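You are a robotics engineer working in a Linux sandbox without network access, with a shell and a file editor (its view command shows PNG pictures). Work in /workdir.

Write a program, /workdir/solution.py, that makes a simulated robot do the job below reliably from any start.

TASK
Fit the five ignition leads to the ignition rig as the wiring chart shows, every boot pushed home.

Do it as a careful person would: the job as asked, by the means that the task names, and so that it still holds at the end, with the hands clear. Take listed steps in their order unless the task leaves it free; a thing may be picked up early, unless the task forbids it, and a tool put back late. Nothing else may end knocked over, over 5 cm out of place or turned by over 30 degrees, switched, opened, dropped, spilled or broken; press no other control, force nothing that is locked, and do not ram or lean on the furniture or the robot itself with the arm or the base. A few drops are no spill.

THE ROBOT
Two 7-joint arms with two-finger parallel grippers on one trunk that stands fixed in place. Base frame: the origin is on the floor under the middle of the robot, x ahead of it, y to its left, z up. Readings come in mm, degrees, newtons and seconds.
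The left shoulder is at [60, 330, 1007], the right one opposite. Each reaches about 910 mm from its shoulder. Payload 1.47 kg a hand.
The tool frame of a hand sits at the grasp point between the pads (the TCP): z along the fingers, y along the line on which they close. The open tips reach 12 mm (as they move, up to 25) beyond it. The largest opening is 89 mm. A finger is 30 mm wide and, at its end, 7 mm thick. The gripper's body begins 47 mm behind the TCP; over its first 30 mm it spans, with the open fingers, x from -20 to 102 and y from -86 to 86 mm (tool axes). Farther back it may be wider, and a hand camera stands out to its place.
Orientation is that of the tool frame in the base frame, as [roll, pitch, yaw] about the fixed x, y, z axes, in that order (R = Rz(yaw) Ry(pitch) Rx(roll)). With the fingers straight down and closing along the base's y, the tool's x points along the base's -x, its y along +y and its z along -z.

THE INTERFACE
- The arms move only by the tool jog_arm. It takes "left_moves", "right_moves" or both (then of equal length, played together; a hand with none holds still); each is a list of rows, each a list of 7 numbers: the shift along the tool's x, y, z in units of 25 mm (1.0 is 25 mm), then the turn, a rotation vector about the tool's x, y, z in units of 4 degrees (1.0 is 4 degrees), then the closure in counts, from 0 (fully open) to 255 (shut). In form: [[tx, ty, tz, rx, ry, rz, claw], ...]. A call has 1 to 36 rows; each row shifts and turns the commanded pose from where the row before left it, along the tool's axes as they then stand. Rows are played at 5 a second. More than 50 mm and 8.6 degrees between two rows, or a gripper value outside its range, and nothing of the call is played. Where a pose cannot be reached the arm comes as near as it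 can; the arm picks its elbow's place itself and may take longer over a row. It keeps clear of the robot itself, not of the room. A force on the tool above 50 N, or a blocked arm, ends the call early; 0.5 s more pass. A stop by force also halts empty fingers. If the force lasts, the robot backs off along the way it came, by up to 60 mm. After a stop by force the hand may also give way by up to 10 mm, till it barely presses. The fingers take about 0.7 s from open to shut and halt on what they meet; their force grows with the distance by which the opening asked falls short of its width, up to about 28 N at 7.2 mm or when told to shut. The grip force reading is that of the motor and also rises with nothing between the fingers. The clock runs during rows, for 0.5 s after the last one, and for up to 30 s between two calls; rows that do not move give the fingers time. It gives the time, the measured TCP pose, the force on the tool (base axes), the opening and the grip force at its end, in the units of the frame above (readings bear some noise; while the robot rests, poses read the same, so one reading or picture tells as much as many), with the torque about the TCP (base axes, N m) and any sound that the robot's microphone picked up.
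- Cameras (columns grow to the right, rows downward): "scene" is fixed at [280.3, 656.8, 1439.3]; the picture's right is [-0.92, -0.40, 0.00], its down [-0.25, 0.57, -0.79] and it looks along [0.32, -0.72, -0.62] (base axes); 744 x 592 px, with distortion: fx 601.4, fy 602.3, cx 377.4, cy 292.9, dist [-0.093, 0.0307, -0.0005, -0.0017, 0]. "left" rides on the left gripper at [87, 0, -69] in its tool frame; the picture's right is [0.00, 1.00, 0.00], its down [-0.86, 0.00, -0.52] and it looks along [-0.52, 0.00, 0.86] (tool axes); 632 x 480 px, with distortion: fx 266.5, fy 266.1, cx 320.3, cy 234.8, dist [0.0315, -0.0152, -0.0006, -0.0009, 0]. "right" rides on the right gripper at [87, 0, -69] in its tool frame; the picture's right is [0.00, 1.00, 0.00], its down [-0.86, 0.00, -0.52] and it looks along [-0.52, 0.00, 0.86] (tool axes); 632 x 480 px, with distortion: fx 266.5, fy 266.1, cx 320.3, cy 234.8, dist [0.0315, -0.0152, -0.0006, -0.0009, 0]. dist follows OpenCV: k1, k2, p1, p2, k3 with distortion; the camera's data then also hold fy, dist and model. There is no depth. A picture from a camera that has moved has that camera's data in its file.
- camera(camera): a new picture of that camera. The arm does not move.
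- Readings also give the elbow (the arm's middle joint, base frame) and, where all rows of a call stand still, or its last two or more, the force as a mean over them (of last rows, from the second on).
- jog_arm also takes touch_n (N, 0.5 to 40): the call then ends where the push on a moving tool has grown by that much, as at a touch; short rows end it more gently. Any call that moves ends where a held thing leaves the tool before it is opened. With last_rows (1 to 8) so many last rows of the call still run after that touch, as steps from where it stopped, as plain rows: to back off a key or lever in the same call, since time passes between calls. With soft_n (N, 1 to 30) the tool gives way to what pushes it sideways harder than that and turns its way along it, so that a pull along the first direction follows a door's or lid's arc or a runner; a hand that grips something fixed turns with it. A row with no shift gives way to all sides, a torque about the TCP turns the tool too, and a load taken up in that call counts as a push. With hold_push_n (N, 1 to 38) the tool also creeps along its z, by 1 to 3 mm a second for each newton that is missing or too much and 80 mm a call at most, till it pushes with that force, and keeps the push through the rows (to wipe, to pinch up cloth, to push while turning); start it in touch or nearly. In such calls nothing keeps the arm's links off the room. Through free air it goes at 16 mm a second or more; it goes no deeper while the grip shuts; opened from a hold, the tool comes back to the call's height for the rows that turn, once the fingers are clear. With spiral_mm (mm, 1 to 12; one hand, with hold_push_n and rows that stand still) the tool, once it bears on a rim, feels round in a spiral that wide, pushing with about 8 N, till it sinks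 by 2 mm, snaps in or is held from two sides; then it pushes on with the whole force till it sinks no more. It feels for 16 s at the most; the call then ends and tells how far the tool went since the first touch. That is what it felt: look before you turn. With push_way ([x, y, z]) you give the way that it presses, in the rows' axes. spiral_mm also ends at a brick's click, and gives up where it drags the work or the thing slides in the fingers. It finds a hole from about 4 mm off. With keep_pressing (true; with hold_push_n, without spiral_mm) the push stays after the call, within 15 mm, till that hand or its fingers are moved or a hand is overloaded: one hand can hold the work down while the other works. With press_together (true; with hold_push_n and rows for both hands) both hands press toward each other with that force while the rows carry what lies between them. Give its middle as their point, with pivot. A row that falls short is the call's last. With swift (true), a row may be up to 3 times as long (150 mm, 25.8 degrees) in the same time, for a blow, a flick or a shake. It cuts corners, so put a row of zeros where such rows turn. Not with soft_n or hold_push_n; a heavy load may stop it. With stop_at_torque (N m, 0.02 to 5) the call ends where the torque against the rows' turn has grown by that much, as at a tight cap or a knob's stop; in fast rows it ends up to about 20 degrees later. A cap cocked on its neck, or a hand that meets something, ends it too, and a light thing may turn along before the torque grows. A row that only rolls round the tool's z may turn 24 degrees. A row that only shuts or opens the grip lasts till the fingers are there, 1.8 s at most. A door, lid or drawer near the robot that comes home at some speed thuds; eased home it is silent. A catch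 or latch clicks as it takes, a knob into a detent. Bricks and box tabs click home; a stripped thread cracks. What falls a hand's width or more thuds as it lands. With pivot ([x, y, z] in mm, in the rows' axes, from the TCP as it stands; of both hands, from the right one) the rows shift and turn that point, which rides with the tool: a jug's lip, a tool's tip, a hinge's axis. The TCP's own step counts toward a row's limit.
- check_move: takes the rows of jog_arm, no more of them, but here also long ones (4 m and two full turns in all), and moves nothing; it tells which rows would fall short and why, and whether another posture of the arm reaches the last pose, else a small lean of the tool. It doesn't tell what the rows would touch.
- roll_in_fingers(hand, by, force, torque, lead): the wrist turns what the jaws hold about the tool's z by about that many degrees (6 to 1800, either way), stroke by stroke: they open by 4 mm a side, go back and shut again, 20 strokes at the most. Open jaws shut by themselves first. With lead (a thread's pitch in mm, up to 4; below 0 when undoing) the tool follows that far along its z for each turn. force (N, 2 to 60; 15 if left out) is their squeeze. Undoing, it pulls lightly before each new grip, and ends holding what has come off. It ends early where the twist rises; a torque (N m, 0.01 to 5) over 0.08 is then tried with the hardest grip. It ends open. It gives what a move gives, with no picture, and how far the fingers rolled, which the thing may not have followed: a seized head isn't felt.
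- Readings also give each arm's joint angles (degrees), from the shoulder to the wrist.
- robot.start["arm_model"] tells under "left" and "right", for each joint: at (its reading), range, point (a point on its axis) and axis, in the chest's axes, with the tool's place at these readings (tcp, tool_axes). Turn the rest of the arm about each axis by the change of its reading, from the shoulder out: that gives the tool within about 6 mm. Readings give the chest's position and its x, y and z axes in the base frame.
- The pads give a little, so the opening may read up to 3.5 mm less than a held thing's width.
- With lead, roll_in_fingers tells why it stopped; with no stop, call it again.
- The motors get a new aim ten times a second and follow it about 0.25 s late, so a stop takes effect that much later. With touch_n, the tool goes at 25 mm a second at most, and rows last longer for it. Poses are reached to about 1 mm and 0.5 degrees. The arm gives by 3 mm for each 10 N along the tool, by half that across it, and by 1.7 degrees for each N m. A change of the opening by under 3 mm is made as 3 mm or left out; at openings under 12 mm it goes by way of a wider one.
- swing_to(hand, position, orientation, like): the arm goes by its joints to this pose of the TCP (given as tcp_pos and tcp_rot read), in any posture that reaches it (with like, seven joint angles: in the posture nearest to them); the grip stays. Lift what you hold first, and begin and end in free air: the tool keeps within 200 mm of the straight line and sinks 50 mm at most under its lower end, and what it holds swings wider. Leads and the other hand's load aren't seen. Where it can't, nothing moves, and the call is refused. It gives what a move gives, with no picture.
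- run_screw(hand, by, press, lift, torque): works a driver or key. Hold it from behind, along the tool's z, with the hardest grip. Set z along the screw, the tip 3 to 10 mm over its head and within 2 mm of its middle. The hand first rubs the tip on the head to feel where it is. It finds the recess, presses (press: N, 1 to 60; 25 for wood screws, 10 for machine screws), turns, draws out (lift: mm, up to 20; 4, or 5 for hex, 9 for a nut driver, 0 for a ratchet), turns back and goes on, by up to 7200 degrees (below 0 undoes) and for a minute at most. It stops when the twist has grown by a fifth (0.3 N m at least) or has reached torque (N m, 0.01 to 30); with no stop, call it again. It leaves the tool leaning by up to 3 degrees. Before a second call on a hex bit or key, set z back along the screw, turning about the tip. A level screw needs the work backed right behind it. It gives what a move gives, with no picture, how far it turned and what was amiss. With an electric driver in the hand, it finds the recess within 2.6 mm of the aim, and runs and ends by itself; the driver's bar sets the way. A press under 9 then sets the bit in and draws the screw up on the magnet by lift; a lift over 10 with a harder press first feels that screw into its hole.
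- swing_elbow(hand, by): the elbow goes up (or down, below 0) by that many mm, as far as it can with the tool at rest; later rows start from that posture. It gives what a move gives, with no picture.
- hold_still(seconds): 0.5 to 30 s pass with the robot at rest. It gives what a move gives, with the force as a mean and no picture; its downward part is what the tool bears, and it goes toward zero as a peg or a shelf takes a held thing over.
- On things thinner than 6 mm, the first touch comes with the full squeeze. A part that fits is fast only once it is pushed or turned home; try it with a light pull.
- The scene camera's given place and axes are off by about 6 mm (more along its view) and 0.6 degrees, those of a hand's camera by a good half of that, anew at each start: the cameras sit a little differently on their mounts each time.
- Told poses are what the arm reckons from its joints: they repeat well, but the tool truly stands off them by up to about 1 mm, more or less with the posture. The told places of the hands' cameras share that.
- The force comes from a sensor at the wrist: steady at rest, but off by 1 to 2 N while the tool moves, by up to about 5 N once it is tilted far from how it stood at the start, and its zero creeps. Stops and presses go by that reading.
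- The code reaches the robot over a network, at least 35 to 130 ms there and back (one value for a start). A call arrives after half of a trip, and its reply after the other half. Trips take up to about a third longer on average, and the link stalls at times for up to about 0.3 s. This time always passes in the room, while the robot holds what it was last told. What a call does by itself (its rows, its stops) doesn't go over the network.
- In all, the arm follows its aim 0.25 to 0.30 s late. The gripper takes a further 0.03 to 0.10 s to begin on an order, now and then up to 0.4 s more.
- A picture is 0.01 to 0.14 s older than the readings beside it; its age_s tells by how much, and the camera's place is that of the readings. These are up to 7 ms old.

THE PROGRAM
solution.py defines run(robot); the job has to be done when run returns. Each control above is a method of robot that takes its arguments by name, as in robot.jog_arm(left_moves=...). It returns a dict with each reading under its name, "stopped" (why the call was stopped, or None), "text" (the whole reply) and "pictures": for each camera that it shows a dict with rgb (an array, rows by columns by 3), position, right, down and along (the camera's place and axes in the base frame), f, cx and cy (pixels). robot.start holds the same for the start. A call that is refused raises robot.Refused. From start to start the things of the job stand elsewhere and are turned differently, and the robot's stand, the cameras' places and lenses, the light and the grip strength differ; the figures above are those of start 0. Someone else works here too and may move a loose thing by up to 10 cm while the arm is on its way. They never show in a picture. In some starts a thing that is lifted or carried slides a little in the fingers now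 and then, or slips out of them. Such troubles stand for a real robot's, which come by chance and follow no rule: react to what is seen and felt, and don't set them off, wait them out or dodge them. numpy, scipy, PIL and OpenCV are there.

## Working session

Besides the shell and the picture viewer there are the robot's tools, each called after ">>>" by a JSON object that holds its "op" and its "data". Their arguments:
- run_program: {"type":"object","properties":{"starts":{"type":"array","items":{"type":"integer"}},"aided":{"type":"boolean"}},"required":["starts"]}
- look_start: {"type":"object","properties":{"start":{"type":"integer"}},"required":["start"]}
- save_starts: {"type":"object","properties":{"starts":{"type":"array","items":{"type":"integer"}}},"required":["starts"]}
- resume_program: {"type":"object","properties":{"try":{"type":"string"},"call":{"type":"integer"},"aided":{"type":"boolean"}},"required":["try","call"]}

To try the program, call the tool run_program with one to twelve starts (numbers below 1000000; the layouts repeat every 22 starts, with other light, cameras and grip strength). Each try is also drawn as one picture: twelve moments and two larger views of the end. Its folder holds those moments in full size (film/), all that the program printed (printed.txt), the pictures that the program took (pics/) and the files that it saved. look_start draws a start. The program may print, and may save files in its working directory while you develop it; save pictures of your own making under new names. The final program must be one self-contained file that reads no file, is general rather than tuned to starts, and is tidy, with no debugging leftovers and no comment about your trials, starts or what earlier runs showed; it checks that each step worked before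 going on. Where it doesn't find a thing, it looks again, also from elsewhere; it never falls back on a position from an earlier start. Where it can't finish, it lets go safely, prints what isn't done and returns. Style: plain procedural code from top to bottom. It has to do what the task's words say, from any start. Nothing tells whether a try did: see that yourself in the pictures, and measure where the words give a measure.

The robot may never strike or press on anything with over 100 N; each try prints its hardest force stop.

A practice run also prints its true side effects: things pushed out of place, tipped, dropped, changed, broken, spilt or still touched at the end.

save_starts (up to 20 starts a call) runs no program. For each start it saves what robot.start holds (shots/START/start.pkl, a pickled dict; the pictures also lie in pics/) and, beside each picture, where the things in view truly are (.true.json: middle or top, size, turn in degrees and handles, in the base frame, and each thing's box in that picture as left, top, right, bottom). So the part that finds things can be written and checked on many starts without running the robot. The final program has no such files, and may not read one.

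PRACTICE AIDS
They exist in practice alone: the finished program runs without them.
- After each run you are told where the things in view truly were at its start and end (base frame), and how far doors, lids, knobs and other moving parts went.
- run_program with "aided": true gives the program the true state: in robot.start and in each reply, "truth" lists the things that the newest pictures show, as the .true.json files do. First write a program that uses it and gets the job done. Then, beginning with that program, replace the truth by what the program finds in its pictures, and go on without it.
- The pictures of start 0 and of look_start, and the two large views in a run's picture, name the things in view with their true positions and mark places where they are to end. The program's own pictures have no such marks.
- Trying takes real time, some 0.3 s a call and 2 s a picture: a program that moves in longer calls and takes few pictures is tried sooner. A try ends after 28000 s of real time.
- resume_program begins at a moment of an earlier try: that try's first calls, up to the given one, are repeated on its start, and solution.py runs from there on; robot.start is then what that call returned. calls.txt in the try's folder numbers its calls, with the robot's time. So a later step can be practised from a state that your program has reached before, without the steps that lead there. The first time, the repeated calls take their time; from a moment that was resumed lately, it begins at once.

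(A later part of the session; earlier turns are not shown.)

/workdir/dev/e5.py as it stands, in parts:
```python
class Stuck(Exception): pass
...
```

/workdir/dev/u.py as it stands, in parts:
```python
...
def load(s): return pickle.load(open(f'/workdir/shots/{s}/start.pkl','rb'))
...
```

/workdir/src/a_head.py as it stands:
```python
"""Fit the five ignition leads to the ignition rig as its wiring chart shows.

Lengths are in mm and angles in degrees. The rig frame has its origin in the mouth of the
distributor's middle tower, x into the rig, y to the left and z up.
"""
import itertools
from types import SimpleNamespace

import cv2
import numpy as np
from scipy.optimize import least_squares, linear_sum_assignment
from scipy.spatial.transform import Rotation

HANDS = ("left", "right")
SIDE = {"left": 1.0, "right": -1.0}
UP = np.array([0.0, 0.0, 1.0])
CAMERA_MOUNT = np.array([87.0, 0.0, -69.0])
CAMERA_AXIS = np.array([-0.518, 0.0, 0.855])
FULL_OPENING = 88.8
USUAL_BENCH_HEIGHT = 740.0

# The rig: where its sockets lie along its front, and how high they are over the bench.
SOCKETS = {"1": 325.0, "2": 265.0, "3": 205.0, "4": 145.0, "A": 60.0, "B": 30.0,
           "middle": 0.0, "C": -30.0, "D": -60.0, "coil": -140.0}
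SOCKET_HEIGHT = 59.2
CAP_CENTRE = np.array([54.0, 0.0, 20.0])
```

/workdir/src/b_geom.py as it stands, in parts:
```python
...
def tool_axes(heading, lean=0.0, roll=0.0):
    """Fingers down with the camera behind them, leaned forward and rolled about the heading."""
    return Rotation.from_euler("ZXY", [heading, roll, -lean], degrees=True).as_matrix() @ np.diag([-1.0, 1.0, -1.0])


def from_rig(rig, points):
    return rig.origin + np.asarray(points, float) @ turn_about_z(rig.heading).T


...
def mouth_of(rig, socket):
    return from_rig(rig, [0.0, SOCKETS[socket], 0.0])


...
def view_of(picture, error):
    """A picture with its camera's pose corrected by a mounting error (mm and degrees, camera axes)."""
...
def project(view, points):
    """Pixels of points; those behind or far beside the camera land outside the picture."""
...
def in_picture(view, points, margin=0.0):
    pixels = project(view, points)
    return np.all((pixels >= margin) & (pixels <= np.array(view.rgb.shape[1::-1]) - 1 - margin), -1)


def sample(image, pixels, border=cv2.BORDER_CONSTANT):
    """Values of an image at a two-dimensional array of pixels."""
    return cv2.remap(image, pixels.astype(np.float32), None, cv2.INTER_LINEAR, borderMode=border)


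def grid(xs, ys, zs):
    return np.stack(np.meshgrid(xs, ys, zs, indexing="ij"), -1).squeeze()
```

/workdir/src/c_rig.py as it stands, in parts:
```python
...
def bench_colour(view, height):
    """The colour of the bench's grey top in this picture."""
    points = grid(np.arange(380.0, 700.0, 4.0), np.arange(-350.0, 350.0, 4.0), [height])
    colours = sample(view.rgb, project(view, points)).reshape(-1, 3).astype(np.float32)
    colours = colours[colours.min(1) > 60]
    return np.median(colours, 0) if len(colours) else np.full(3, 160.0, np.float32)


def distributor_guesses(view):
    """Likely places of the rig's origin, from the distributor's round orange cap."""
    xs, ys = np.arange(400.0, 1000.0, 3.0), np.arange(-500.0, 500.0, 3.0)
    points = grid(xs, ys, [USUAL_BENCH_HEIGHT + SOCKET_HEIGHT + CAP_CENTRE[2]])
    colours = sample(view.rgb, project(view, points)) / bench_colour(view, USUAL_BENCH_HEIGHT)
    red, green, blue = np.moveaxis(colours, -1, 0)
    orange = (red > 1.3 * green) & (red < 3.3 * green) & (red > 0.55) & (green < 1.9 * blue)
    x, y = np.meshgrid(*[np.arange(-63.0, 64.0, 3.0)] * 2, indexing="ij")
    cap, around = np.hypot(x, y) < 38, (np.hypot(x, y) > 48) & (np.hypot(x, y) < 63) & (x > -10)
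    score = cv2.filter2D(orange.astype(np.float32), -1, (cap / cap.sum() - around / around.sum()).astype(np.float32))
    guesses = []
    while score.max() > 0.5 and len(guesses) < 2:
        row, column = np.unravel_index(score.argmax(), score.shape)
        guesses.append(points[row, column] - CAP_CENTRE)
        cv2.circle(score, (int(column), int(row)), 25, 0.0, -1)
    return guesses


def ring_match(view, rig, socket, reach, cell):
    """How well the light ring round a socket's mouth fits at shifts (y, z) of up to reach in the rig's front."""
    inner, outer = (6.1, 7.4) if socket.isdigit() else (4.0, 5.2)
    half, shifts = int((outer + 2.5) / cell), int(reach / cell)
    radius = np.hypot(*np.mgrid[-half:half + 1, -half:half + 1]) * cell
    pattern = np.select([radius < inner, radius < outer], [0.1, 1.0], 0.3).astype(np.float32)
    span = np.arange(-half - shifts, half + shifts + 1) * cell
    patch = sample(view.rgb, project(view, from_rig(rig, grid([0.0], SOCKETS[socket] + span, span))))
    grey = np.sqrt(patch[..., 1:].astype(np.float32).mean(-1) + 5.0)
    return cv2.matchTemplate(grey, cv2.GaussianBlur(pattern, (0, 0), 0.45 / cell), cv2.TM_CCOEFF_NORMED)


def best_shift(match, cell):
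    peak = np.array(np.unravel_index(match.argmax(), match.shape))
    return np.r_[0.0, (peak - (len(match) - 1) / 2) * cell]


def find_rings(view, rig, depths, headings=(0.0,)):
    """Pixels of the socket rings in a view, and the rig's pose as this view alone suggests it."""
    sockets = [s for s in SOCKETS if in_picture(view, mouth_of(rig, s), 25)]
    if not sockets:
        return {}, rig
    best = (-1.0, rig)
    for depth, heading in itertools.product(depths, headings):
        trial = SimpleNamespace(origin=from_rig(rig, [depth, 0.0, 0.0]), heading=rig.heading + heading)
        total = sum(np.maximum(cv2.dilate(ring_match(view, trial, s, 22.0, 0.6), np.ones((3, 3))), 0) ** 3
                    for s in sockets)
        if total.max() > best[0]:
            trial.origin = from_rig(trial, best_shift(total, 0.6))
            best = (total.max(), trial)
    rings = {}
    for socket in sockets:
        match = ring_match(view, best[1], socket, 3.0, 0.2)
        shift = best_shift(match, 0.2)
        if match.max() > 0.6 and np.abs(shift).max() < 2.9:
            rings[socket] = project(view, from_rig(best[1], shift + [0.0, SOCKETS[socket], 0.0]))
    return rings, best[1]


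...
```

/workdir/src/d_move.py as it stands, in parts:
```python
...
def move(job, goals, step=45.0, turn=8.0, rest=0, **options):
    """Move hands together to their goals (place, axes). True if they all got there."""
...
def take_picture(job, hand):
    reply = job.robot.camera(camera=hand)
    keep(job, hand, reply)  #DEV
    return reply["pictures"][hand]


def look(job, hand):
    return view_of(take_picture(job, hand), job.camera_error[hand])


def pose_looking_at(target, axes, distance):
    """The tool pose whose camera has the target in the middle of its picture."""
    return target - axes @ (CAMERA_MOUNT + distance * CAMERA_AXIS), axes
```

```bash
cd /workdir && cat src/d_move.py src/e_setup.py src/z_dev.py dev/e5.py dev/u.py dev/mont.py dev/crop.py
```

```text
# ---------------------------------------------------------------- moving the arms

def measured_pose(job, hand):
    rotation = Rotation.from_euler("xyz", job.reading[hand + "_tcp_rot"], degrees=True)
    return np.array(job.reading[hand + "_tcp_pos"], float), rotation.as_matrix()


def force_on(job, hand):
    return np.array(job.reading[hand + "_contact_force"], float)


def claw_counts(opening):
    return float(np.clip(255.0 * (1.0 - opening / FULL_OPENING), 0.0, 255.0))


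def rows_between(start, goal, shares, claw):
    """Rows that lead along a straight line from one pose to another, one row between two shares."""
    turn = Rotation.from_matrix(start[1].T @ goal[1]).as_rotvec()
    rows = []
    for a, b in zip(shares[:-1], shares[1:]):
        axes = start[1] @ Rotation.from_rotvec(turn * a).as_matrix()
        shift = axes.T @ (goal[0] - start[0]) * (b - a) / 25.0
        rows.append([float(v) for v in (*shift, *(np.degrees(turn) * (b - a) / 4.0), claw)])
    return rows


def angle_between(axes, other):
    return float(np.degrees(Rotation.from_matrix(axes.T @ other).magnitude()))


def move(job, goals, step=45.0, turn=8.0, rest=0, **options):
    """Move hands together to their goals (place, axes). True if they all got there."""
    count = max(max(np.linalg.norm(goal[0] - job.aim[hand][0]) / step, angle_between(job.aim[hand][1], goal[1]) / turn)
                for hand, goal in goals.items())
    weights = np.r_[0.4, np.ones(int(np.ceil(count))), 0.4] if count > 1 else np.ones(1)
    shares = np.r_[0.0, np.cumsum(weights) / weights.sum(), np.ones(rest)]
    rows = {hand: rows_between(job.aim[hand], goal, shares, claw_counts(job.opening[hand]))
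            for hand, goal in goals.items()}
    for first in range(0, len(shares) - 1, 36):
        job.reading = job.robot.jog_arm(**{hand + "_moves": rows[hand][first:first + 36] for hand in rows}, **options)
        if job.reading["stopped"]:
            break
    arrived = not job.reading["stopped"]
    for hand, goal in goals.items():
        place, axes = measured_pose(job, hand)
        if job.reading["stopped"] or np.linalg.norm(place - goal[0]) > 6 or angle_between(axes, goal[1]) > 3:
            job.aim[hand] = (place, axes)
            arrived = False
        else:
            lag = Rotation.from_matrix(goal[1].T @ axes).as_rotvec()
            job.aim[hand] = (goal[0] + 0.3 * (place - goal[0]), goal[1] @ Rotation.from_rotvec(0.3 * lag).as_matrix())
        trace(job, "move", hand, goal)  #DEV
    return arrived


def take_picture(job, hand):
    reply = job.robot.camera(camera=hand)
    keep(job, hand, reply)  #DEV
    return reply["pictures"][hand]


def look(job, hand):
    return view_of(take_picture(job, hand), job.camera_error[hand])


def pose_looking_at(target, axes, distance):
    """The tool pose whose camera has the target in the middle of its picture."""
    return target - axes @ (CAMERA_MOUNT + distance * CAMERA_AXIS), axes


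# ---------------------------------------------------------------- getting to know the place

def resting_pose(job, hand):
    """High over the bench, to the hand's own side."""
    place = from_rig(job.rig, [-205.0, 100.0 + 330.0 * SIDE[hand], 0.0])
    return pose_with_camera_at(place + 271.0 * UP, tool_axes(job.rig.heading, -8.0))


def pose_with_camera_at(place, axes):
    return place - axes @ CAMERA_MOUNT, axes


def find_rig(job):
    """Find the distributor from above and make sure of it by the rings of its towers."""
    move(job, {"left": (np.array([420.0, 380.0, 1020.0]), tool_axes(0.0))})
    for x, y in ((520.0, -70.0), (560.0, -250.0), (560.0, 80.0), (640.0, -100.0), (440.0, -100.0)):
        move(job, {"right": (np.array([x, y, 1030.0]), tool_axes(0.0, 20.0))}, rest=1)
        for guess in distributor_guesses(look(job, "right")):
            rig = SimpleNamespace(origin=guess, heading=0.0)
            move(job, {"right": pose_looking_at(mouth_of(rig, "C"), tool_axes(0.0, 22.0), 205.0)}, rest=2)
            picture = take_picture(job, "right")
            rings, rig = find_rings(view_of(picture, np.zeros(6)), rig, np.arange(-20, 21, 4), np.arange(-9, 10, 3))
            print('guess', guess, rig, list(rings))  #DEV
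            if len(rings) >= 4:
                job.rig = rig
                return [("right", picture, rings)]
    raise Stuck("the ignition rig was not found")


def calibrate(job, sightings):
    """Look at the sockets from several sides with each hand; this places the rig and the cameras exactly."""
    for hand, along in (("right", -30.0), ("left", 235.0)):
        side, good = SIDE[hand], 0
        views = [(0, 12, 25 * side, 195), (0, 38, 0, 150), (25 * side, 25, 0, 165), (0, 12, -22 * side, 200),
                 (0, 8, 0, 185), (12 * side, 30, 15 * side, 180), (0, 25, -12 * side, 180), (0, 20, 0, 175)]
        for heading, lean, roll, distance in views:
            axes = tool_axes(job.rig.heading + heading, lean, roll)
            move(job, {hand: pose_looking_at(from_rig(job.rig, [0.0, along, 0.0]), axes, distance)}, rest=2)
            picture = take_picture(job, hand)
            rings, _ = find_rings(view_of(picture, job.camera_error[hand]), job.rig, np.arange(-12, 13, 3))
            if len(rings) >= 3:
                sightings.append((hand, picture, rings))
                good += 1
                miss = adjust(job, sightings)
                print(hand, list(rings), round(miss, 2), job.rig.origin.round(1), round(job.rig.heading, 2), job.camera_error[hand].round(2))  #DEV
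                if good >= 5 and miss < 0.6:
                    break
        move(job, {hand: resting_pose(job, hand)})
        if good < 3:
            raise Stuck(f"the {hand} hand's camera does not see the rig's sockets")



def trace(job, tag, hand, goal=None):
    r = job.reading
    extra = [l for l in r['text'].split('\n') if not l.startswith(('t:', 'left', 'right', 'chest', 'stopped'))]
    off = '' if goal is None else 'off %.1f' % np.linalg.norm(np.array(r[hand + '_tcp_pos']) - goal[0])
    print('  ', tag, r['t'], hand[0], r[hand + '_tcp_pos'], r[hand + '_tcp_rot'], off, 'F', r[hand + '_contact_force'], 'w', r[hand + '_width'],
          'j7', r[hand + '_joint angles'][6], (r['stopped'] or '')[:140], extra or '')


def keep(job, hand, reply):
    import pickle, sys
    job.count = getattr(job, 'count', 0) + 1
    f = sys._getframe(2); names = []
    while f is not None and len(names) < 4:
        names.append(f.f_code.co_name); f = f.f_back
    p = dict(reply['pictures'][hand]); p['rgb'] = cv2.imencode('.png', p['rgb'])[1]
    pickle.dump(dict(cam=hand, picture=p, truth=reply.get('truth'), reading={k: v for k, v in job.reading.items() if k not in ('pictures', 'truth')},
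                     error=job.camera_error[hand], rig=None if job.rig is None else (job.rig.origin, job.rig.heading),
                     tag=getattr(job, 'tag', '') + ' '.join(names)), open('snap%03d.pkl' % job.count, 'wb'))
    print('   snap', job.count, hand, names[:3])

class Stuck(Exception): pass
def run(robot):
    job=SimpleNamespace(robot=robot,reading=robot.start,opening={h:FULL_OPENING for h in HANDS},camera_error={h:np.zeros(6) for h in HANDS},rig=None)
    job.aim={h:measured_pose(job,h) for h in HANDS}
    calibrate(job,find_rig(job))
    rig=job.rig
    job.tag='chart '
    move(job,{'right':(from_rig(rig,[40,110,200]),tool_axes(rig.heading,45))},rest=1); look(job,'right')
    job.tag='survey '
    things={}
    for ys in ((430,-10),(210,-230)):
        move(job,{h:pose_with_camera_at(from_rig(rig,[-200,y,271]),tool_axes(rig.heading,-8)) for h,y in zip(HANDS,ys)},rest=1)
        for h in HANDS:
            reply=robot.camera(camera=h); keep(job,h,reply)
            t=reply['truth']; t=t['things'] if isinstance(t,dict) else t
            for b in t:
                if 'boot' in b['name']: things[tuple(b['centre'])]=b
    L=sorted([c for c,b in things.items() if b['name']=='long boot'],key=lambda c:(-c[2],-c[0]))
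    S=sorted([c for c,b in things.items() if b['name']=='short boot' and c[1]<rig.origin[1]-30 and c[2]<790],key=lambda c:(-c[2],-c[0]))
    job.opening={h:28.0 for h in HANDS}
    for k in range(2):
        c={'left':np.array(L[k]),'right':np.array(S[k])}
        if c['left'][1]-c['right'][1]<380: continue
        job.tag='nadir '
        move(job,{h:pose_with_camera_at(c[h]+225*UP-15*heading_vector(90*SIDE[h]),tool_axes(90*SIDE[h],-8)) for h in HANDS},rest=2)
        for h in HANDS: look(job,h)
        job.tag='oblique '
        move(job,{h:(c[h]+120*UP,tool_axes(90*SIDE[h],12)) for h in HANDS},rest=2)
        for h in HANDS: look(job,h)
import pickle,json,cv2,numpy as np,glob,os
from scipy.spatial.transform import Rotation as Rot
def load(s): return pickle.load(open(f'/workdir/shots/{s}/start.pkl','rb'))
def truth(s):
    th={}
    for c in ['scene','left','right']:
        for t in json.load(open(f'/workdir/shots/{s}/pics/000_{c}.true.json'))['things']:
            th[(t['name'],tuple(t['centre']))]=t
    return list(th.values())
def loadpic(png):
    p=json.load(open(png[:-4]+'.json'))
    for k in ['position','right','down','along','dist']: p[k]=np.array(p[k],float)
    p['rgb']=cv2.imread(png)[:,:,::-1].copy()
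    return p
def proj(p,P):
    P=np.asarray(P,float); d=P-p['position']
    z=d@p['along']; x=d@p['right']/z; y=d@p['down']/z
    k1,k2,p1,p2,k3=p['dist']; r2=x*x+y*y; g=1+k1*r2+k2*r2*r2
    return np.stack([p['cx']+p['f']*(x*g+2*p1*x*y+p2*(r2+2*x*x)),p['cy']+p['fy']*(y*g+p1*(r2+2*y*y)+2*p2*x*y)],-1)
def ray(p,uv):
    K=np.array([[p['f'],0,p['cx']],[0,p['fy'],p['cy']],[0,0,1]])
    n=cv2.undistortPoints(np.array(uv,float).reshape(-1,1,2),K,np.array(p['dist'],float)).reshape(-1,2)
    d=n[:,:1]*p['right']+n[:,1:]*p['down']+p['along']
    return d/np.linalg.norm(d,axis=1,keepdims=True)
def onz(p,uv,z):
    d=ray(p,uv); return p['position']+d*((z-p['position'][2])/d[:,2])[:,None]
def tri(obs):
    A=np.zeros((3,3));b=np.zeros(3)
    for p,uv in obs:
        d=ray(p,uv)[0];M=np.eye(3)-np.outer(d,d);A+=M;b+=M@p['position']
    X=np.linalg.solve(A,b)
    return X,[np.round(proj(p,X)-uv,1) for p,uv in obs]
def top(p,z,x0=250,x1=950,y0=-500,y1=600,res=1.0):
    X,Y=np.meshgrid(np.arange(x1,x0,-res),np.arange(y1,y0,-res),indexing='ij')
    uv=proj(p,np.stack([X,Y,X*0+z],-1)).astype(np.float32)
    return cv2.remap(p['rgb'],uv[...,0],uv[...,1],cv2.INTER_CUBIC)
def save(name,im): cv2.imwrite('/workdir/v/'+name+'.png',np.ascontiguousarray(im[:,:,::-1]))
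def snaps(run,tag=None):
    out=[]
    for f in sorted(glob.glob(f'/workdir/runs/{run}/snap*.pkl')):
        r=pickle.load(open(f,'rb'))
        if tag is None or r['tag'].startswith(tag): out.append(r)
    return out
def toolpose(r,h): return np.array(r[h+'_tcp_pos']),Rot.from_euler('xyz',r[h+'_tcp_rot'],degrees=True).as_matrix()
def corr(p,e):
    q=dict(p); B=np.stack([p['right'],p['down'],p['along']],1); q['position']=p['position']+B@e[:3]
    B2=B@Rot.from_rotvec(np.radians(e[3:6])).as_matrix(); q['right'],q['down'],q['along']=B2.T
    if len(e)>6: q['f']=p['f']*(1+e[6]/100); q['fy']=p['fy']*(1+e[6]/100)
    return q
np.set_printoptions(precision=2,suppress=True,linewidth=170)
import sys,cv2,numpy as np
# mont.py out cols scale files...
out,cols,sc=sys.argv[1],int(sys.argv[2]),float(sys.argv[3]); ims=[]
for f in sys.argv[4:]:
    im=cv2.imread(f)
    if '_left' in f or '_right' in f: im=im[::-1,::-1].copy()
    im=cv2.resize(im,(int(632*sc),int(480*sc)),interpolation=cv2.INTER_AREA if sc<1 else cv2.INTER_CUBIC)
    cv2.putText(im,f.split('/')[-1][:-4],(5,20),0,0.6,(0,255,0),2); ims.append(im)
while len(ims)%cols: ims.append(ims[0]*0)
cv2.imwrite('/workdir/v/'+out+'.png',np.vstack([np.hstack(ims[i:i+cols]) for i in range(0,len(ims),cols)]))
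import sys,cv2,numpy as np
# crop.py out scale cols file:x0,y0,w,h ...   (raw orientation, with grid)
out,sc,cols=sys.argv[1],int(sys.argv[2]),int(sys.argv[3]); ims=[]
for a in sys.argv[4:]:
    f,b=a.split(':'); x,y,w,h=map(int,b.split(','))
    im=cv2.imread(f)[y:y+h,x:x+w]; im=(255*(im/255.)**0.6).astype(np.uint8)
    im=cv2.resize(im,None,fx=sc,fy=sc,interpolation=cv2.INTER_CUBIC)
    for u in range((x+19)//20*20,x+w,20): cv2.putText(im,str(u),(int((u-x+.5)*sc),10),0,0.35,(0,255,0),1); cv2.line(im,(int((u-x+.5)*sc),0),(int((u-x+.5)*sc),16),(0,255,0))
    for u in range((y+19)//20*20,y+h,20): cv2.putText(im,str(u),(0,int((u-y+.5)*sc)),0,0.35,(0,255,0),1); cv2.line(im,(0,int((u-y+.5)*sc)),(16,int((u-y+.5)*sc)),(0,255,0))
    ims.append(im)
W=max(i.shape[1] for i in ims);H=max(i.shape[0] for i in ims)
ims=[np.pad(i,((0,H-i.shape[0]),(0,W-i.shape[1]),(0,0))) for i in ims]
while len(ims)%cols: ims.append(ims[0]*0)
cv2.imwrite('/workdir/v/'+out+'.png',np.vstack([np.hstack(ims[i:i+cols]) for i in range(0,len(ims),cols)]))
```

```bash
cd /workdir && ls runs/008_start44 runs/008_start44/pics && cut -c1-200 runs/008_start44/printed.txt | head -40 && python3 dev/mont.py m1 3 0.8 $(ls runs/008_start44/pics/*right*.png | head -3) $(ls runs/007_start25/pics/*right*.png | head -3)
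```

```text
runs/008_start44:
calls.txt
film
film.png
pics
printed.txt
snap001.pkl
snap002.pkl
snap003.pkl
snap004.pkl
snap005.pkl
snap006.pkl
snap007.pkl
snap008.pkl
snap009.pkl
snap010.pkl
snap011.pkl
solution.py

runs/008_start44/pics:
000_left.json
000_left.png
000_right.json
000_right.png
000_scene.json
000_scene.png
003_right.json
003_right.png
006_right.json
006_right.png
008_right.json
008_right.png
011_right.json
011_right.png
013_right.json
013_right.png
016_right.json
016_right.png
018_right.json
018_right.png
021_right.json
021_right.png
023_right.json
023_right.png
026_right.json
026_right.png
028_right.json
028_right.png
   move 2.2 l [420.0, 379.6, 1020.4] [-179.9, 0.0, 180.0] off 0.6 F [0.0, -0.4, 0.0] w 88.8 j7 -164.9  
   move 4.6 r [520.4, -70.0, 1030.3] [-180.0, 20.1, -180.0] off 0.5 F [-0.1, 0.2, -0.1] w 88.8 j7 -136.1  
   snap 1 right ['look', 'find_rig', 'run']
   move 7.4 r [660.1, -197.5, 890.6] [-179.9, 22.1, 179.8] off 0.6 F [-0.1, 0.0, 0.1] w 88.8 j7 -174.9  
   snap 2 right ['find_rig', 'run', '<module>']
guess [ 718.  -167.   799.2] namespace(origin=array([ 722. , -165.8,  797.4]), heading=np.float64(0.0)) ['4', 'middle', 'C']
   move 10.1 r [560.2, -250.6, 1029.7] [179.8, 19.9, -179.9] off 0.7 F [-0.2, -0.2, -0.1] w 88.8 j7 -161.1  
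   snap 3 right ['look', 'find_rig', 'run']
   move 12.5 r [660.0, -200.0, 890.3] [-179.9, 21.8, -180.0] off 0.5 F [0.0, 0.0, 0.1] w 88.8 j7 -172.5  
   snap 4 right ['find_rig', 'run', '<module>']
guess [ 718.  -170.   799.2] namespace(origin=array([ 722. , -165.8,  797.4]), heading=np.float64(0.0)) ['4', 'middle', 'C']
   move 16.4 r [559.1, 80.2, 1030.0] [-179.9, 20.1, -179.9] off 0.9 F [0.2, -0.2, 0.4] w 88.8 j7 -136.1  
   snap 5 right ['look', 'find_rig', 'run']
   move 19.5 r [663.7, -194.5, 890.3] [-179.8, 21.9, -179.8] off 0.6 F [0.4, 0.1, -0.1] w 88.8 j7 -169.2  
   snap 6 right ['find_rig', 'run', '<module>']
guess [ 721.  -164.   799.2] namespace(origin=array([ 721. , -166.4,  798. ]), heading=np.float64(0.0)) ['4', 'middle', 'C']
   move 23.1 r [651.2, 182.1, 891.4] [-179.9, 22.0, -179.9] off 145.9 F [0.2, -0.3, 0.5] w 88.8 j7 -135.1  
   snap 7 right ['find_rig', 'run', '<module>']
guess [706.  358.  799.2] namespace(origin=array([686.75363777, 343.6197347 , 783.6       ]), heading=np.float64(3.0)) []
   move 26.5 r [640.1, -100.5, 1028.4] [179.9, 20.1, -180.0] off 1.7 F [0.2, 0.0, -0.1] w 88.8 j7 -155.9  
   snap 8 right ['look', 'find_rig', 'run']
   move 28.8 r [663.2, -197.1, 889.2] [179.9, 21.7, 179.9] off 1.4 F [0.1, -0.1, -0.1] w 88.8 j7 -169.3  
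   snap 9 right ['find_rig', 'run', '<module>']
guess [ 721.  -167.   799.2] namespace(origin=array([ 721. , -166.4,  798. ]), heading=np.float64(0.0)) ['4', 'middle', 'C']
   move 32.4 r [439.9, -100.5, 1029.6] [179.7, 20.0, 179.9] off 0.6 F [0.0, 0.1, 0.1] w 88.8 j7 -131.5  
   snap 10 right ['look', 'find_rig', 'run']
   move 35.3 r [663.8, -197.4, 889.7] [-180.0, 22.1, 179.9] off 1.0 F [0.1, 0.0, -0.1] w 88.8 j7 -169.5  
   snap 11 right ['find_rig', 'run', '<module>']
guess [ 721.  -167.   799.2] namespace(origin=array([ 721. , -166.4,  798.6]), heading=np.float64(0.0)) ['4', 'middle', 'C']
Traceback (most recent call last):
  File "solution.py", line 344, in run
    calibrate(job,find_rig(job))
                  ~~~~~~~~^^^^^
  File "solution.py", line 293, in find_rig
    raise Stuck("the ignition rig was not found")
<run_path>.Stuck: the ignition rig was not found
```

View /workdir/v/m1.png

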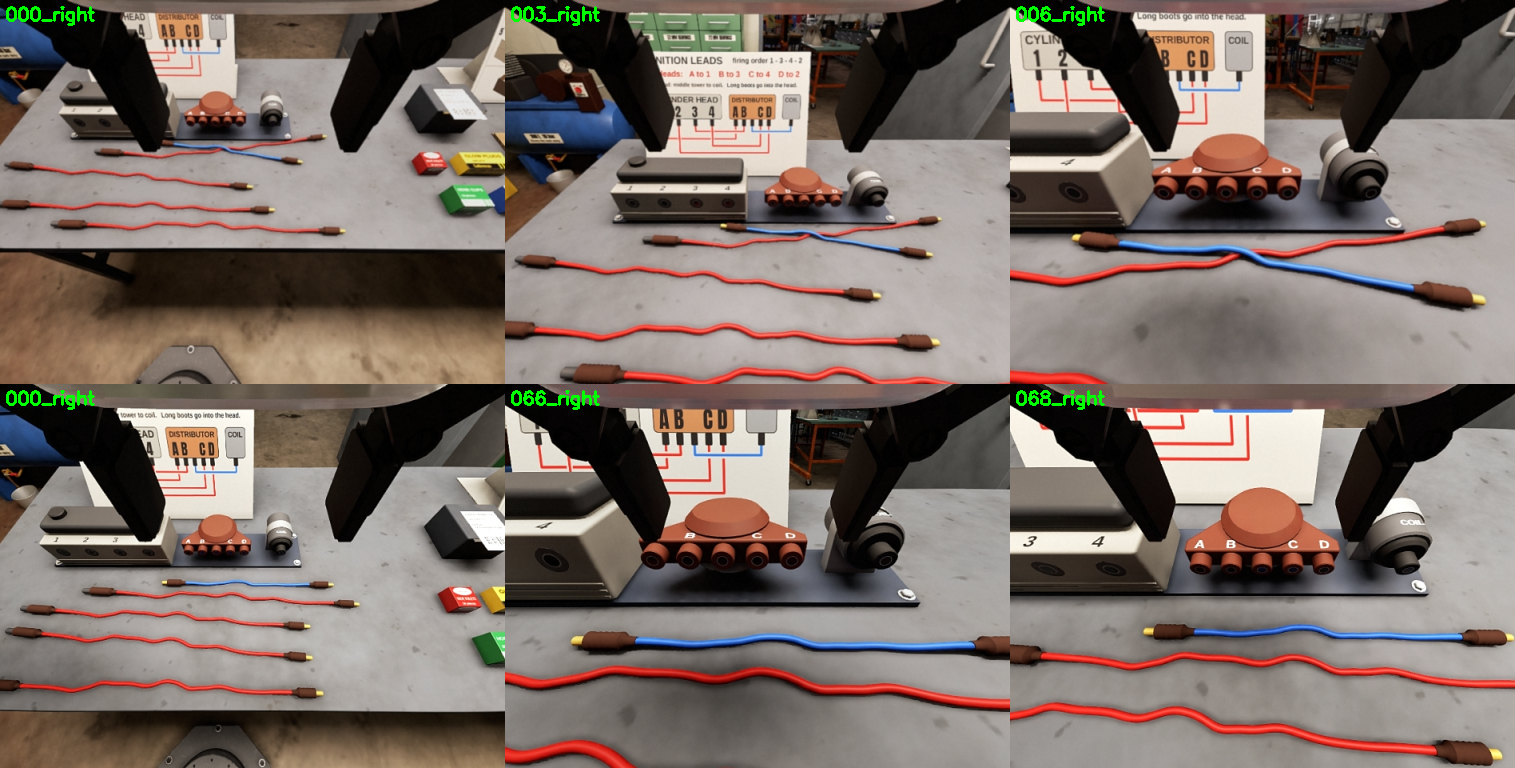

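```bash
cd /workdir && cat > dev/lib.py <<'EOF'
import sys,glob,pickle,os
sys.path.insert(0,'/workdir/dev')
import numpy as np,cv2
np.set_printoptions(precision=2,suppress=True,linewidth=170)
for _f in sorted(glob.glob('/workdir/src/[a-y]_*.py')):
    exec(compile(open(_f).read(),_f,'exec'),globals())
def trace(*a,**k): pass
def keep(*a,**k): pass
def snap(run,n):
    d=glob.glob(f'/workdir/runs/{run}*')[0]
    return _ld(f'{d}/snap{n:03d}.pkl')
def _ld(f):
    r=pickle.load(open(f,'rb')); r['picture']['rgb']=cv2.imdecode(r['picture']['rgb'],1); r['file']=f
    r['view']=view_of(r['picture'],r['error'])
    if r['rig'] is not None: r['rig']=SimpleNamespace(origin=r['rig'][0],heading=r['rig'][1])
    t=r.get('truth'); r['things']=(t['things'] if isinstance(t,dict) else t) or []
    return r
def snaps(run,tag=''):
    d=glob.glob(f'/workdir/runs/{run}')[0]
    out=[]
    for f in sorted(glob.glob(d+'/snap*.pkl')):
        if tag in pickle.load(open(f,'rb'))['tag']: out.append(_ld(f))
    return out
def save(name,im): cv2.imwrite('/workdir/v/'+name+'.png',np.ascontiguousarray(im[:,:,::-1]) if im.ndim==3 else im)
def tile(ims,cols):
    W=max(i.shape[1] for i in ims);H=max(i.shape[0] for i in ims)
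    ims=[np.pad(i if i.ndim==3 else np.dstack([i]*3),((0,H-i.shape[0]+2),(0,W-i.shape[1]+2),(0,0))) for i in ims]
    while len(ims)%cols: ims.append(ims[0]*0)
    return np.vstack([np.hstack(ims[i:i+cols]) for i in range(0,len(ims),cols)])
EOF
cat > dev/t9.py <<'EOF'
from lib import *
ims=[]
for run in ('008_start44','008_start57','008_start61'):
    s=snap(run,2); v=s['view']
    g=distributor_guesses(snap(run,1)['view'])
    rig=SimpleNamespace(origin=g[0],heading=0.)
    rings,rig=find_rings(v,rig,np.arange(-20,21,4),np.arange(-9,10,3))
    print(rig,list(rings))
    for k in SOCKETS:
        if not in_picture(v,mouth_of(rig,k),25): ims.append(np.zeros((10,10,3),np.uint8));continue
        m=ring_match(v,rig,k,3.0,0.2); print(k,round(float(m.max()),2),best_shift(m,0.2))
        span=np.arange(-14,14,0.2)
        p=sample(v.rgb,project(v,from_rig(rig,grid([0.],SOCKETS[k]-span,-span)))).transpose(1,0,2)
        ims.append((255*(p/255.)**0.6).astype(np.uint8))
save('m1',tile(ims,10))
EOF
cd dev && python3 t9.py
```

```text
namespace(origin=array([ 722. , -165.8,  797.4]), heading=np.float64(0.0)) ['4', 'middle', 'C']
4 0.86 [0.  1.  0.6]
A 0.43 [0.  0.  0.8]
B 0.55 [ 0.  -0.4  0.6]
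middle 0.79 [ 0.  -0.6  0.4]
C 0.71 [ 0.  -1.   0.4]
D 0.45 [ 0.  -1.4  0.8]
coil 0.51 [ 0.  -2.4  0.8]
namespace(origin=array([573. ,  34. , 791.4]), heading=np.float64(0.0)) ['4', 'middle', 'C']
4 0.84 [ 0.  -0.4 -0.4]
A 0.44 [ 0.  -0.2  0. ]
B 0.54 [0. 0. 0.]
middle 0.75 [ 0.   0.  -0.2]
C 0.69 [0.  0.2 0. ]
D 0.45 [0.  0.2 0.2]
coil 0.54 [0.  0.4 0.4]
namespace(origin=array([675. , -61.4, 794.4]), heading=np.float64(0.0)) ['middle', 'C']
4 0.06 [0.  2.  2.8]
A 0.5 [ 0.   2.8 -1.2]
B 0.11 [0.  2.4 0. ]
middle 0.69 [ 0.   0.8 -0.4]
C 0.73 [0. 0. 0.]
D 0.58 [ 0.  -0.6  0.6]
coil 0.56 [ 0.  -1.8  2. ]
```

View /workdir/v/m1.png

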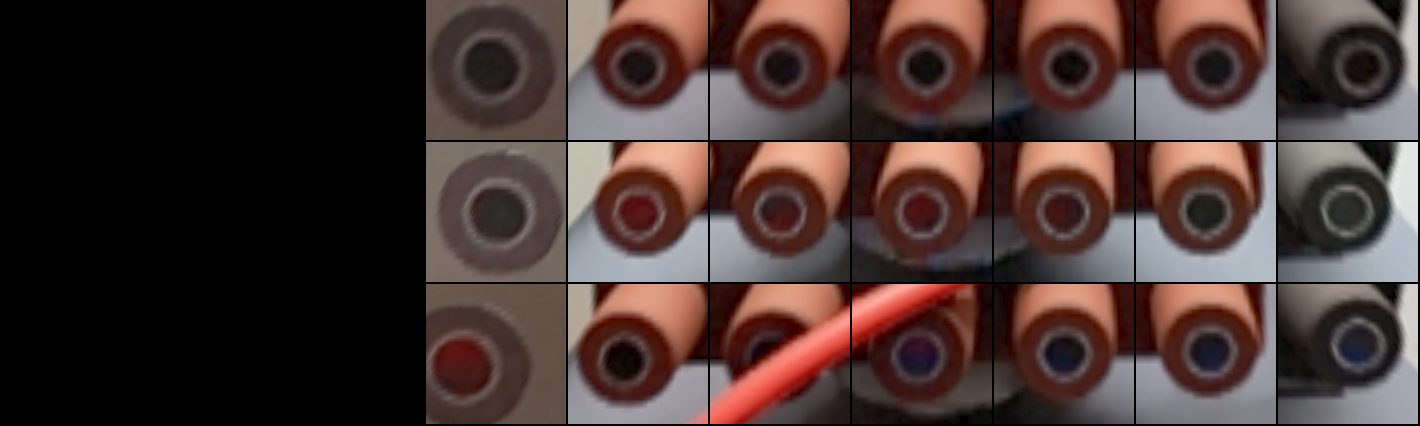

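```bash
cd /workdir && python3 - <<'EOF'
s=open('src/c_rig.py').read()
old=s[s.index("def ring_match"):s.index("def best_shift")]
new='''def ring_match(view, rig, socket, reach, cell):
    """How well the light ring round a socket's mouth fits at shifts (y, z) of up to reach in the rig's front."""
    inner, outer = (6.1, 7.4) if socket.isdigit() else (4.0, 5.2)
    half, shifts = int((outer + 2.5) / cell), int(reach / cell)
    radius = np.hypot(*np.mgrid[-half:half + 1, -half:half + 1]) * cell
    pattern = np.select([radius < inner, radius < outer], [0.1, 1.0], 0.3).astype(np.float32)
    pattern = cv2.GaussianBlur(pattern, (0, 0), 0.45 / cell)
    disc = (radius < outer + 2.5).astype(np.float32)
    pattern = disc * (pattern - np.average(pattern, weights=disc))
    span = np.arange(-half - shifts, half + shifts + 1) * cell
    patch = sample(view.rgb, project(view, from_rig(rig, grid([0.0], SOCKETS[socket] + span, span))))
    grey = np.sqrt(patch[..., 1:].astype(np.float32).mean(-1) + 5.0)
    product, total, squares = (cv2.matchTemplate(image, kernel, cv2.TM_CCORR) for image, kernel in
                               ((grey, pattern / np.linalg.norm(pattern)), (grey, disc), (grey * grey, disc)))
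    return product / np.sqrt(np.maximum(squares - total * total / disc.sum(), 0.02 * disc.sum()))


'''
s=s.replace(old,new)
open('src/c_rig.py','w').write(s)
EOF
cd dev && sed -i 's/np.arange(-20,21,4),np.arange(-9,10,3)/np.arange(-20,21,2.5),np.arange(-6,7,3)/' t9.py && time python3 t9.py
```

```text
namespace(origin=array([ 720.5, -167. ,  798.6]), heading=np.float64(0.0)) ['4', 'A', 'B', 'middle', 'C', 'D', 'coil']
4 0.9 [0.  0.6 0.6]
A 0.87 [0.  0.4 0.6]
B 0.89 [0.  0.4 0.4]
middle 0.92 [0.  0.2 0.4]
C 0.92 [0.  0.  0.4]
D 0.89 [0.  0.  0.4]
coil 0.87 [ 0.  -0.4  0.4]
namespace(origin=array([572.5,  34. , 791.4]), heading=np.float64(0.0)) ['4', 'A', 'B', 'middle', 'C', 'D', 'coil']
4 0.9 [ 0.  -0.8  0. ]
A 0.92 [ 0.  -0.4  0.4]
B 0.9 [ 0.  -0.2  0.4]
middle 0.93 [0.  0.  0.4]
C 0.93 [0.  0.2 0.4]
D 0.9 [0.  0.2 0.4]
coil 0.82 [0.  0.6 0.8]
namespace(origin=array([669.5, -61.4, 798. ]), heading=np.float64(0.0)) ['4', 'A', 'middle', 'C', 'D', 'coil']
4 0.92 [ 0.  1. -2.]
A 0.94 [ 0.  -0.2 -0.8]
B 0.11 [0.  0.6 0.6]
middle 0.73 [ 0.  -0.2  0. ]
C 0.9 [0.  0.  0.4]
D 0.86 [0.  0.2 1. ]
coil 0.76 [0.  1.6 2.4]
real	0m3.602s
user	0m3.689s
sys	0m0.100s
```

```bash
cd /workdir && python3 - <<'EOF'
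s=open('src/c_rig.py').read()
old=s[s.index("def distributor_guesses"):s.index("def ring_match")]
new='''def distributor_guess(view):
    """The likely place of the rig's origin, from the distributor's round orange cap, or None."""
    xs, ys = np.arange(400.0, 900.0, 3.0), np.arange(-400.0, 300.0, 3.0)
    points = grid(xs, ys, [USUAL_BENCH_HEIGHT + SOCKET_HEIGHT + CAP_CENTRE[2]])
    colours = sample(view.rgb, project(view, points)) / bench_colour(view, USUAL_BENCH_HEIGHT)
    red, green, blue = np.moveaxis(colours, -1, 0)
    orange = (red > 1.3 * green) & (red < 3.3 * green) & (red > 0.55) & (green < 1.9 * blue)
    x, y = np.meshgrid(*[np.arange(-63.0, 64.0, 3.0)] * 2, indexing="ij")
    cap, around = np.hypot(x, y) < 38, (np.hypot(x, y) > 48) & (np.hypot(x, y) < 63) & (x > -10)
    score = cv2.filter2D(orange.astype(np.float32), -1, (cap / cap.sum() - around / around.sum()).astype(np.float32))
    return points[np.unravel_index(score.argmax(), score.shape)] - CAP_CENTRE if score.max() > 0.5 else None


'''
s=s.replace(old,new).replace("match.max() > 0.6 and","match.max() > 0.72 and")
open('src/c_rig.py','w').write(s)
s=open('src/e_setup.py').read()
old=s[s.index("        for guess in distributor_guesses"):s.index("    raise Stuck(\"the ignition rig was not")]
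new='''        guess = distributor_guess(look(job, "right"))
        if guess is None:
            continue
        rig = SimpleNamespace(origin=guess, heading=0.0)
        move(job, {"right": pose_looking_at(mouth_of(rig, "C"), tool_axes(0.0, 22.0), 205.0)}, rest=2)
        picture = take_picture(job, "right")
        rings, rig = find_rings(view_of(picture, np.zeros(6)), rig, np.arange(-20, 21, 2.5), np.arange(-9, 10, 3))
        print('guess', guess, rig, list(rings))  #DEV
        if len(rings) >= 4:
            job.rig = rig
            return [("right", picture, rings)]
'''
s=s.replace(old,new).replace("np.arange(-12, 13, 3))","np.arange(-12, 13, 2))")
open('src/e_setup.py','w').write(s)
EOF
cat >> dev/e5.py <<'EOF'
    print('\n'*30)
EOF
cat src/a_head.py src/b_geom.py src/c_rig.py src/d_move.py src/e_setup.py src/z_dev.py dev/e5.py > solution.py
```

```text
(no output)
```

>>> {"op": "run_program", "data": {"starts": [44,61], "aided": true}}

```text
start 44: the program ran to its end; ended at 61 s after 47 calls; force stops 0; side effects: none; picture: runs/009_start44/film.png
truly, at the start (base frame, mm): plug lead middle [474.0, -155.0, 744.0]; long boot middle [478.0, 119.0, 748.0], turned -2.0 degrees; short boot middle [464.0, -419.0, 747.0], turned -1.0 degrees; plug lead middle [520.0, -17.0, 744.0]; long boot middle [524.0, 257.0, 748.0], turned -1.0 degrees; short boot middle [511.0, -281.0, 747.0], turned -1.0 degrees; plug lead middle [602.0, 28.0, 744.0]; long boot middle [628.0, 301.0, 748.0], turned -6.0 degrees; short boot middle [571.0, -234.0, 747.0], turned -6.0 degrees; plug lead middle [687.0, -169.0, 744.0]; long boot middle [672.0, 104.0, 748.0], turned -4.0 degrees; short boot middle [726.0, -430.0, 747.0], turned 9.0 degrees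; coil lead middle [681.0, -192.0, 746.0]; short boot middle [705.0, -25.0, 747.0], turned -9.0 degrees; short boot middle [646.0, -357.0, 747.0], turned 168.0 degrees
truly, at the end (base frame, mm): plug lead middle [474.0, -155.0, 744.0]; long boot middle [478.0, 119.0, 748.0], turned -2.0 degrees; short boot middle [464.0, -419.0, 747.0], turned -1.0 degrees; plug lead middle [520.0, -17.0, 744.0]; long boot middle [524.0, 257.0, 748.0], turned -1.0 degrees; short boot middle [511.0, -281.0, 747.0], turned -1.0 degrees; plug lead middle [602.0, 28.0, 744.0]; long boot middle [628.0, 301.0, 748.0], turned -6.0 degrees; short boot middle [571.0, -234.0, 747.0], turned -6.0 degrees; plug lead middle [687.0, -169.0, 744.0]; long boot middle [672.0, 104.0, 748.0], turned -4.0 degrees; short boot middle [726.0, -430.0, 747.0], turned 9.0 degrees; coil lead middle [681.0, -192.0, 746.0]; short boot middle [705.0, -25.0, 747.0], turned -9.0 degrees; short boot middle [646.0, -357.0, 747.0], turned 168.0 degrees; box of valve collets middle [630.0, -670.0, 756.0], turned -90.0 degrees
t ['1', '2', '3', '4'] 0.16 [ 719.7 -165.6  797.9] 0.09 [ 2.33 -2.17 -3.59 -0.13  0.24  0.1 ]
   move 38.6 l [698.2, 69.6, 885.0] [180.0, 8.0, -179.8] off 0.2 F [0.0, 0.1, 0.0] w 88.8 j7 -154.7  
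   snap 12 left ['calibrate', 'run', '<module>']
left ['1', '2', '3', '4'] 0.15 [ 719.7 -165.6  798. ] 0.11 [ 2.27 -2.19 -3.64 -0.14  0.27  0.08]
   move 41.2 l [590.2, 264.5, 988.6] [-179.9, -7.8, 179.9] off 0.4 F [-0.2, 0.2, -0.3] w 88.8 j7 -173.5  
   move 44.2 r [759.3, -54.7, 997.9] [179.8, 44.8, 179.9] off 0.8 F [0.0, 0.0, 0.0] w 88.8 j7 -116.0  
   snap 13 right ['look', 'run', '<module>']
   move 46.9 l [595.2, 263.8, 988.4] [-179.9, -7.8, 179.9] off 0.5 F [-0.1, 0.0, -0.1] w 88.8 j7 -173.5  
   move 46.9 r [596.4, -176.0, 988.6] [179.8, -8.1, -179.8] off 0.2 F [0.0, 0.3, 0.2] w 88.8 j7 -152.0  
   snap 14 left ['<module>', '_run_code', '_run_module_as_main']
   snap 15 right ['<module>', '_run_code', '_run_module_as_main']
   move 49.5 l [595.7, 43.8, 988.1] [-179.9, -8.1, -179.7] off 0.6 F [0.1, 0.3, -0.4] w 88.8 j7 -151.8  
   move 49.5 r [596.8, -395.8, 987.8] [179.8, -8.1, -179.8] off 0.7 F [0.1, -0.2, -0.1] w 88.8 j7 -175.7  
   snap 16 left ['<module>', '_run_code', '_run_module_as_main']
   snap 17 right ['<module>', '_run_code', '_run_module_as_main']
   move 53.6 l [671.6, 166.7, 892.6] [179.8, -8.0, -90.1] off 1.2 F [0.2, 0.0, -0.1] w 28.0 j7 -85.4  
   move 53.6 r [726.3, -492.4, 891.2] [179.7, -8.0, 90.1] off 1.0 F [-0.5, -0.1, 0.2] w 28.0 j7 -100.9  
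   snap 18 left ['look', 'run', '<module>']
   snap 19 right ['look', 'run', '<module>']
   move 55.8 l [671.4, 104.1, 868.0] [-179.8, 11.9, -89.9] off 0.6 F [0.1, 0.1, -0.1] w 28.0 j7 -67.7  
   move 55.8 r [726.0, -430.0, 866.9] [179.9, 12.0, 90.0] off 0.1 F [-0.3, -0.3, 0.0] w 28.0 j7 -84.2  
   snap 20 left ['look', 'run', '<module>']
   snap 21 right ['look', 'run', '<module>']
   move 58.6 l [627.7, 363.0, 892.1] [-179.9, -8.2, -89.9] off 0.7 F [0.2, 0.0, -0.3] w 28.0 j7 -105.7  
   move 58.6 r [646.1, -418.5, 892.2] [179.9, -8.1, 90.1] off 0.6 F [0.1, -0.1, 0.2] w 28.0 j7 -96.2  
   snap 22 left ['look', 'run', '<module>']
   snap 23 right ['look', 'run', '<module>']
   move 60.9 l [627.6, 300.8, 867.9] [-179.9, 11.9, -89.8] off 0.5 F [0.2, 0.3, -0.2] w 28.0 j7 -82.3  
   move 60.9 r [646.0, -357.5, 866.8] [-179.8, 12.1, 90.0] off 0.5 F [0.0, -0.2, 0.1] w 28.0 j7 -73.5  
   snap 24 left ['look', 'run', '<module>']
   snap 25 right ['look', 'run', '<module>']

start 61: the program ran to its end; ended at 58 s after 47 calls; force stops 0; side effects: none; picture: runs/009_start61/film.png
truly, at the start (base frame, mm): plug lead middle [438.0, 24.0, 744.0]; long boot middle [428.0, 298.0, 748.0], turned 1.0 degrees; short boot middle [441.0, -240.0, 747.0], turned 1.0 degrees; plug lead middle [541.0, -61.0, 744.0]; long boot middle [578.0, 210.0, 755.0], turned -6.0 degrees; short boot middle [526.0, -324.0, 747.0], turned -1.0 degrees; plug lead middle [638.0, 89.0, 771.0]; long boot middle [635.0, 356.0, 748.0], turned 174.0 degrees; short boot middle [714.0, -153.0, 814.0], turned 25.0 degrees; plug lead middle [579.0, 86.0, 744.0]; long boot middle [571.0, 359.0, 748.0], turned -2.0 degrees; short boot middle [565.0, -176.0, 747.0], turned -9.0 degrees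; coil lead middle [603.0, -137.0, 744.0]; short boot middle [597.0, 31.0, 748.0], turned 3.0 degrees; short boot middle [612.0, -306.0, 747.0], turned 4.0 degrees
truly, at the end (base frame, mm): plug lead middle [438.0, 24.0, 744.0]; long boot middle [428.0, 298.0, 748.0], turned 1.0 degrees; short boot middle [441.0, -240.0, 747.0], turned 1.0 degrees; plug lead middle [541.0, -61.0, 744.0]; long boot middle [578.0, 210.0, 755.0], turned -6.0 degrees; plug lead middle [638.0, 89.0, 771.0]; long boot middle [635.0, 356.0, 748.0], turned 174.0 degrees; short boot middle [714.0, -153.0, 814.0], turned 25.0 degrees; plug lead middle [579.0, 86.0, 744.0]; long boot middle [571.0, 359.0, 748.0], turned -2.0 degrees; short boot middle [565.0, -176.0, 747.0], turned -9.0 degrees; coil lead middle [603.0, -137.0, 744.0]; short boot middle [597.0, 31.0, 748.0], turned 3.0 degrees; box of valve collets middle [580.0, -570.0, 756.0], turned -90.0 degrees; wiring chart middle [941.0, 66.0, 873.0], turned -93.0 degrees; box of hose clips middle [480.0, -600.0, 760.0], turned -90.0 degrees
]
left ['1', '2', '3', '4'] 0.19 [669.8 -64.4 798.2] 0.13 [-0.59 -2.59 -2.32  0.36 -0.13  0.02]
   move 36.7 l [648.1, 170.8, 885.0] [-179.9, 8.1, -179.8] off 0.3 F [-0.3, 0.2, 0.5] w 88.8 j7 -149.3  
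   snap 12 left ['calibrate', 'run', '<module>']
left ['1', '2', '3', '4'] 0.2 [669.8 -64.4 798.1] 0.12 [-0.7  -2.56 -2.26  0.38 -0.1   0.02]
   move 39.2 l [540.7, 365.8, 988.9] [-179.7, -7.8, 180.0] off 0.6 F [-0.2, -0.3, 0.4] w 88.8 j7 -175.8  
   move 42.2 r [708.9, 45.7, 997.9] [-179.8, 44.8, -179.9] off 0.7 F [0.3, 0.3, 0.4] w 88.8 j7 -112.1  
   snap 13 right ['look', 'run', '<module>']
   move 44.9 l [544.8, 365.5, 988.7] [-179.7, -7.8, 180.0] off 0.7 F [-0.4, 0.1, 0.1] w 88.8 j7 -175.1  
   move 44.9 r [546.5, -74.6, 988.4] [180.0, -7.9, -179.7] off 0.3 F [0.0, 0.1, 0.0] w 88.8 j7 -148.8  
   snap 14 left ['<module>', '_run_code', '_run_module_as_main']
   snap 15 right ['<module>', '_run_code', '_run_module_as_main']
   move 47.4 l [546.0, 145.9, 988.7] [179.8, -8.1, -179.9] off 0.6 F [-0.2, 0.2, -0.4] w 88.8 j7 -147.0  
   move 47.4 r [547.0, -295.1, 988.1] [180.0, -7.9, -179.8] off 0.7 F [-0.1, 0.1, 0.4] w 88.8 j7 -174.4  
   snap 16 left ['<module>', '_run_code', '_run_module_as_main']
   snap 17 right ['<module>', '_run_code', '_run_module_as_main']
   move 51.3 l [577.5, 271.7, 899.2] [179.9, -7.9, -89.9] off 0.6 F [0.0, 0.1, 0.1] w 27.6 j7 -81.8  
   move 51.3 r [611.7, -368.1, 891.0] [180.0, -7.9, 90.0] off 0.8 F [0.1, 0.1, -0.1] w 28.1 j7 -100.3  
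   snap 18 left ['look', 'run', '<module>']
   snap 19 right ['look', 'run', '<module>']
   move 53.4 l [577.7, 210.4, 875.3] [-180.0, 11.9, -89.8] off 0.6 F [-0.2, -0.1, -0.1] w 27.6 j7 -54.8  
   move 53.4 r [612.5, -306.5, 867.2] [179.7, 11.9, 89.8] off 0.7 F [-0.2, -0.1, 0.3] w 28.1 j7 -74.1  
   snap 20 left ['look', 'run', '<module>']
   snap 21 right ['look', 'run', '<module>']
   move 55.9 l [634.8, 418.2, 892.6] [179.9, -7.8, -90.2] off 0.7 F [0.0, -0.1, 0.1] w 27.6 j7 -93.7  
   move 55.9 r [564.7, -237.8, 891.4] [-179.9, -8.0, 90.0] off 0.4 F [0.0, -0.3, -0.2] w 28.1 j7 -86.9  
   snap 22 left ['look', 'run', '<module>']
   snap 23 right ['look', 'run', '<module>']
   move 58.0 l [635.2, 356.2, 868.1] [179.9, 12.2, -89.9] off 0.3 F [-0.3, -0.1, 0.1] w 27.6 j7 -70.7  
   move 58.0 r [564.9, -175.6, 867.5] [179.9, 12.0, 89.8] off 0.6 F [-0.1, -0.1, 0.3] w 28.1 j7 -58.7  
   snap 24 left ['look', 'run', '<module>']
   snap 25 right ['look', 'run', '<module>']
```

```bash
cd /workdir && python3 - <<'EOF'
s=open('src/z_dev.py').read()
s=s.replace("def trace(job, tag","def log(*a):\n    with open('log.txt', 'a') as f:\n        print(*a, file=f)\n\n\ndef trace(job, tag").replace("    print('  ', tag","    log('  ', tag").replace("    print('   snap'","    log('   snap'")
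open('src/z_dev.py','w').write(s)
s=open('src/e_setup.py').read().replace("print(","log(")
open('src/e_setup.py','w').write(s)
s=open('dev/lib.py').read().replace("def keep(","def log(*a): pass\ndef keep(")
open('dev/lib.py','w').write(s)
EOF
sed -i '$d' dev/e5.py
cat src/a_head.py src/b_geom.py src/c_rig.py src/d_move.py src/e_setup.py src/z_dev.py dev/e5.py > solution.py
```

```text
(no output)
```

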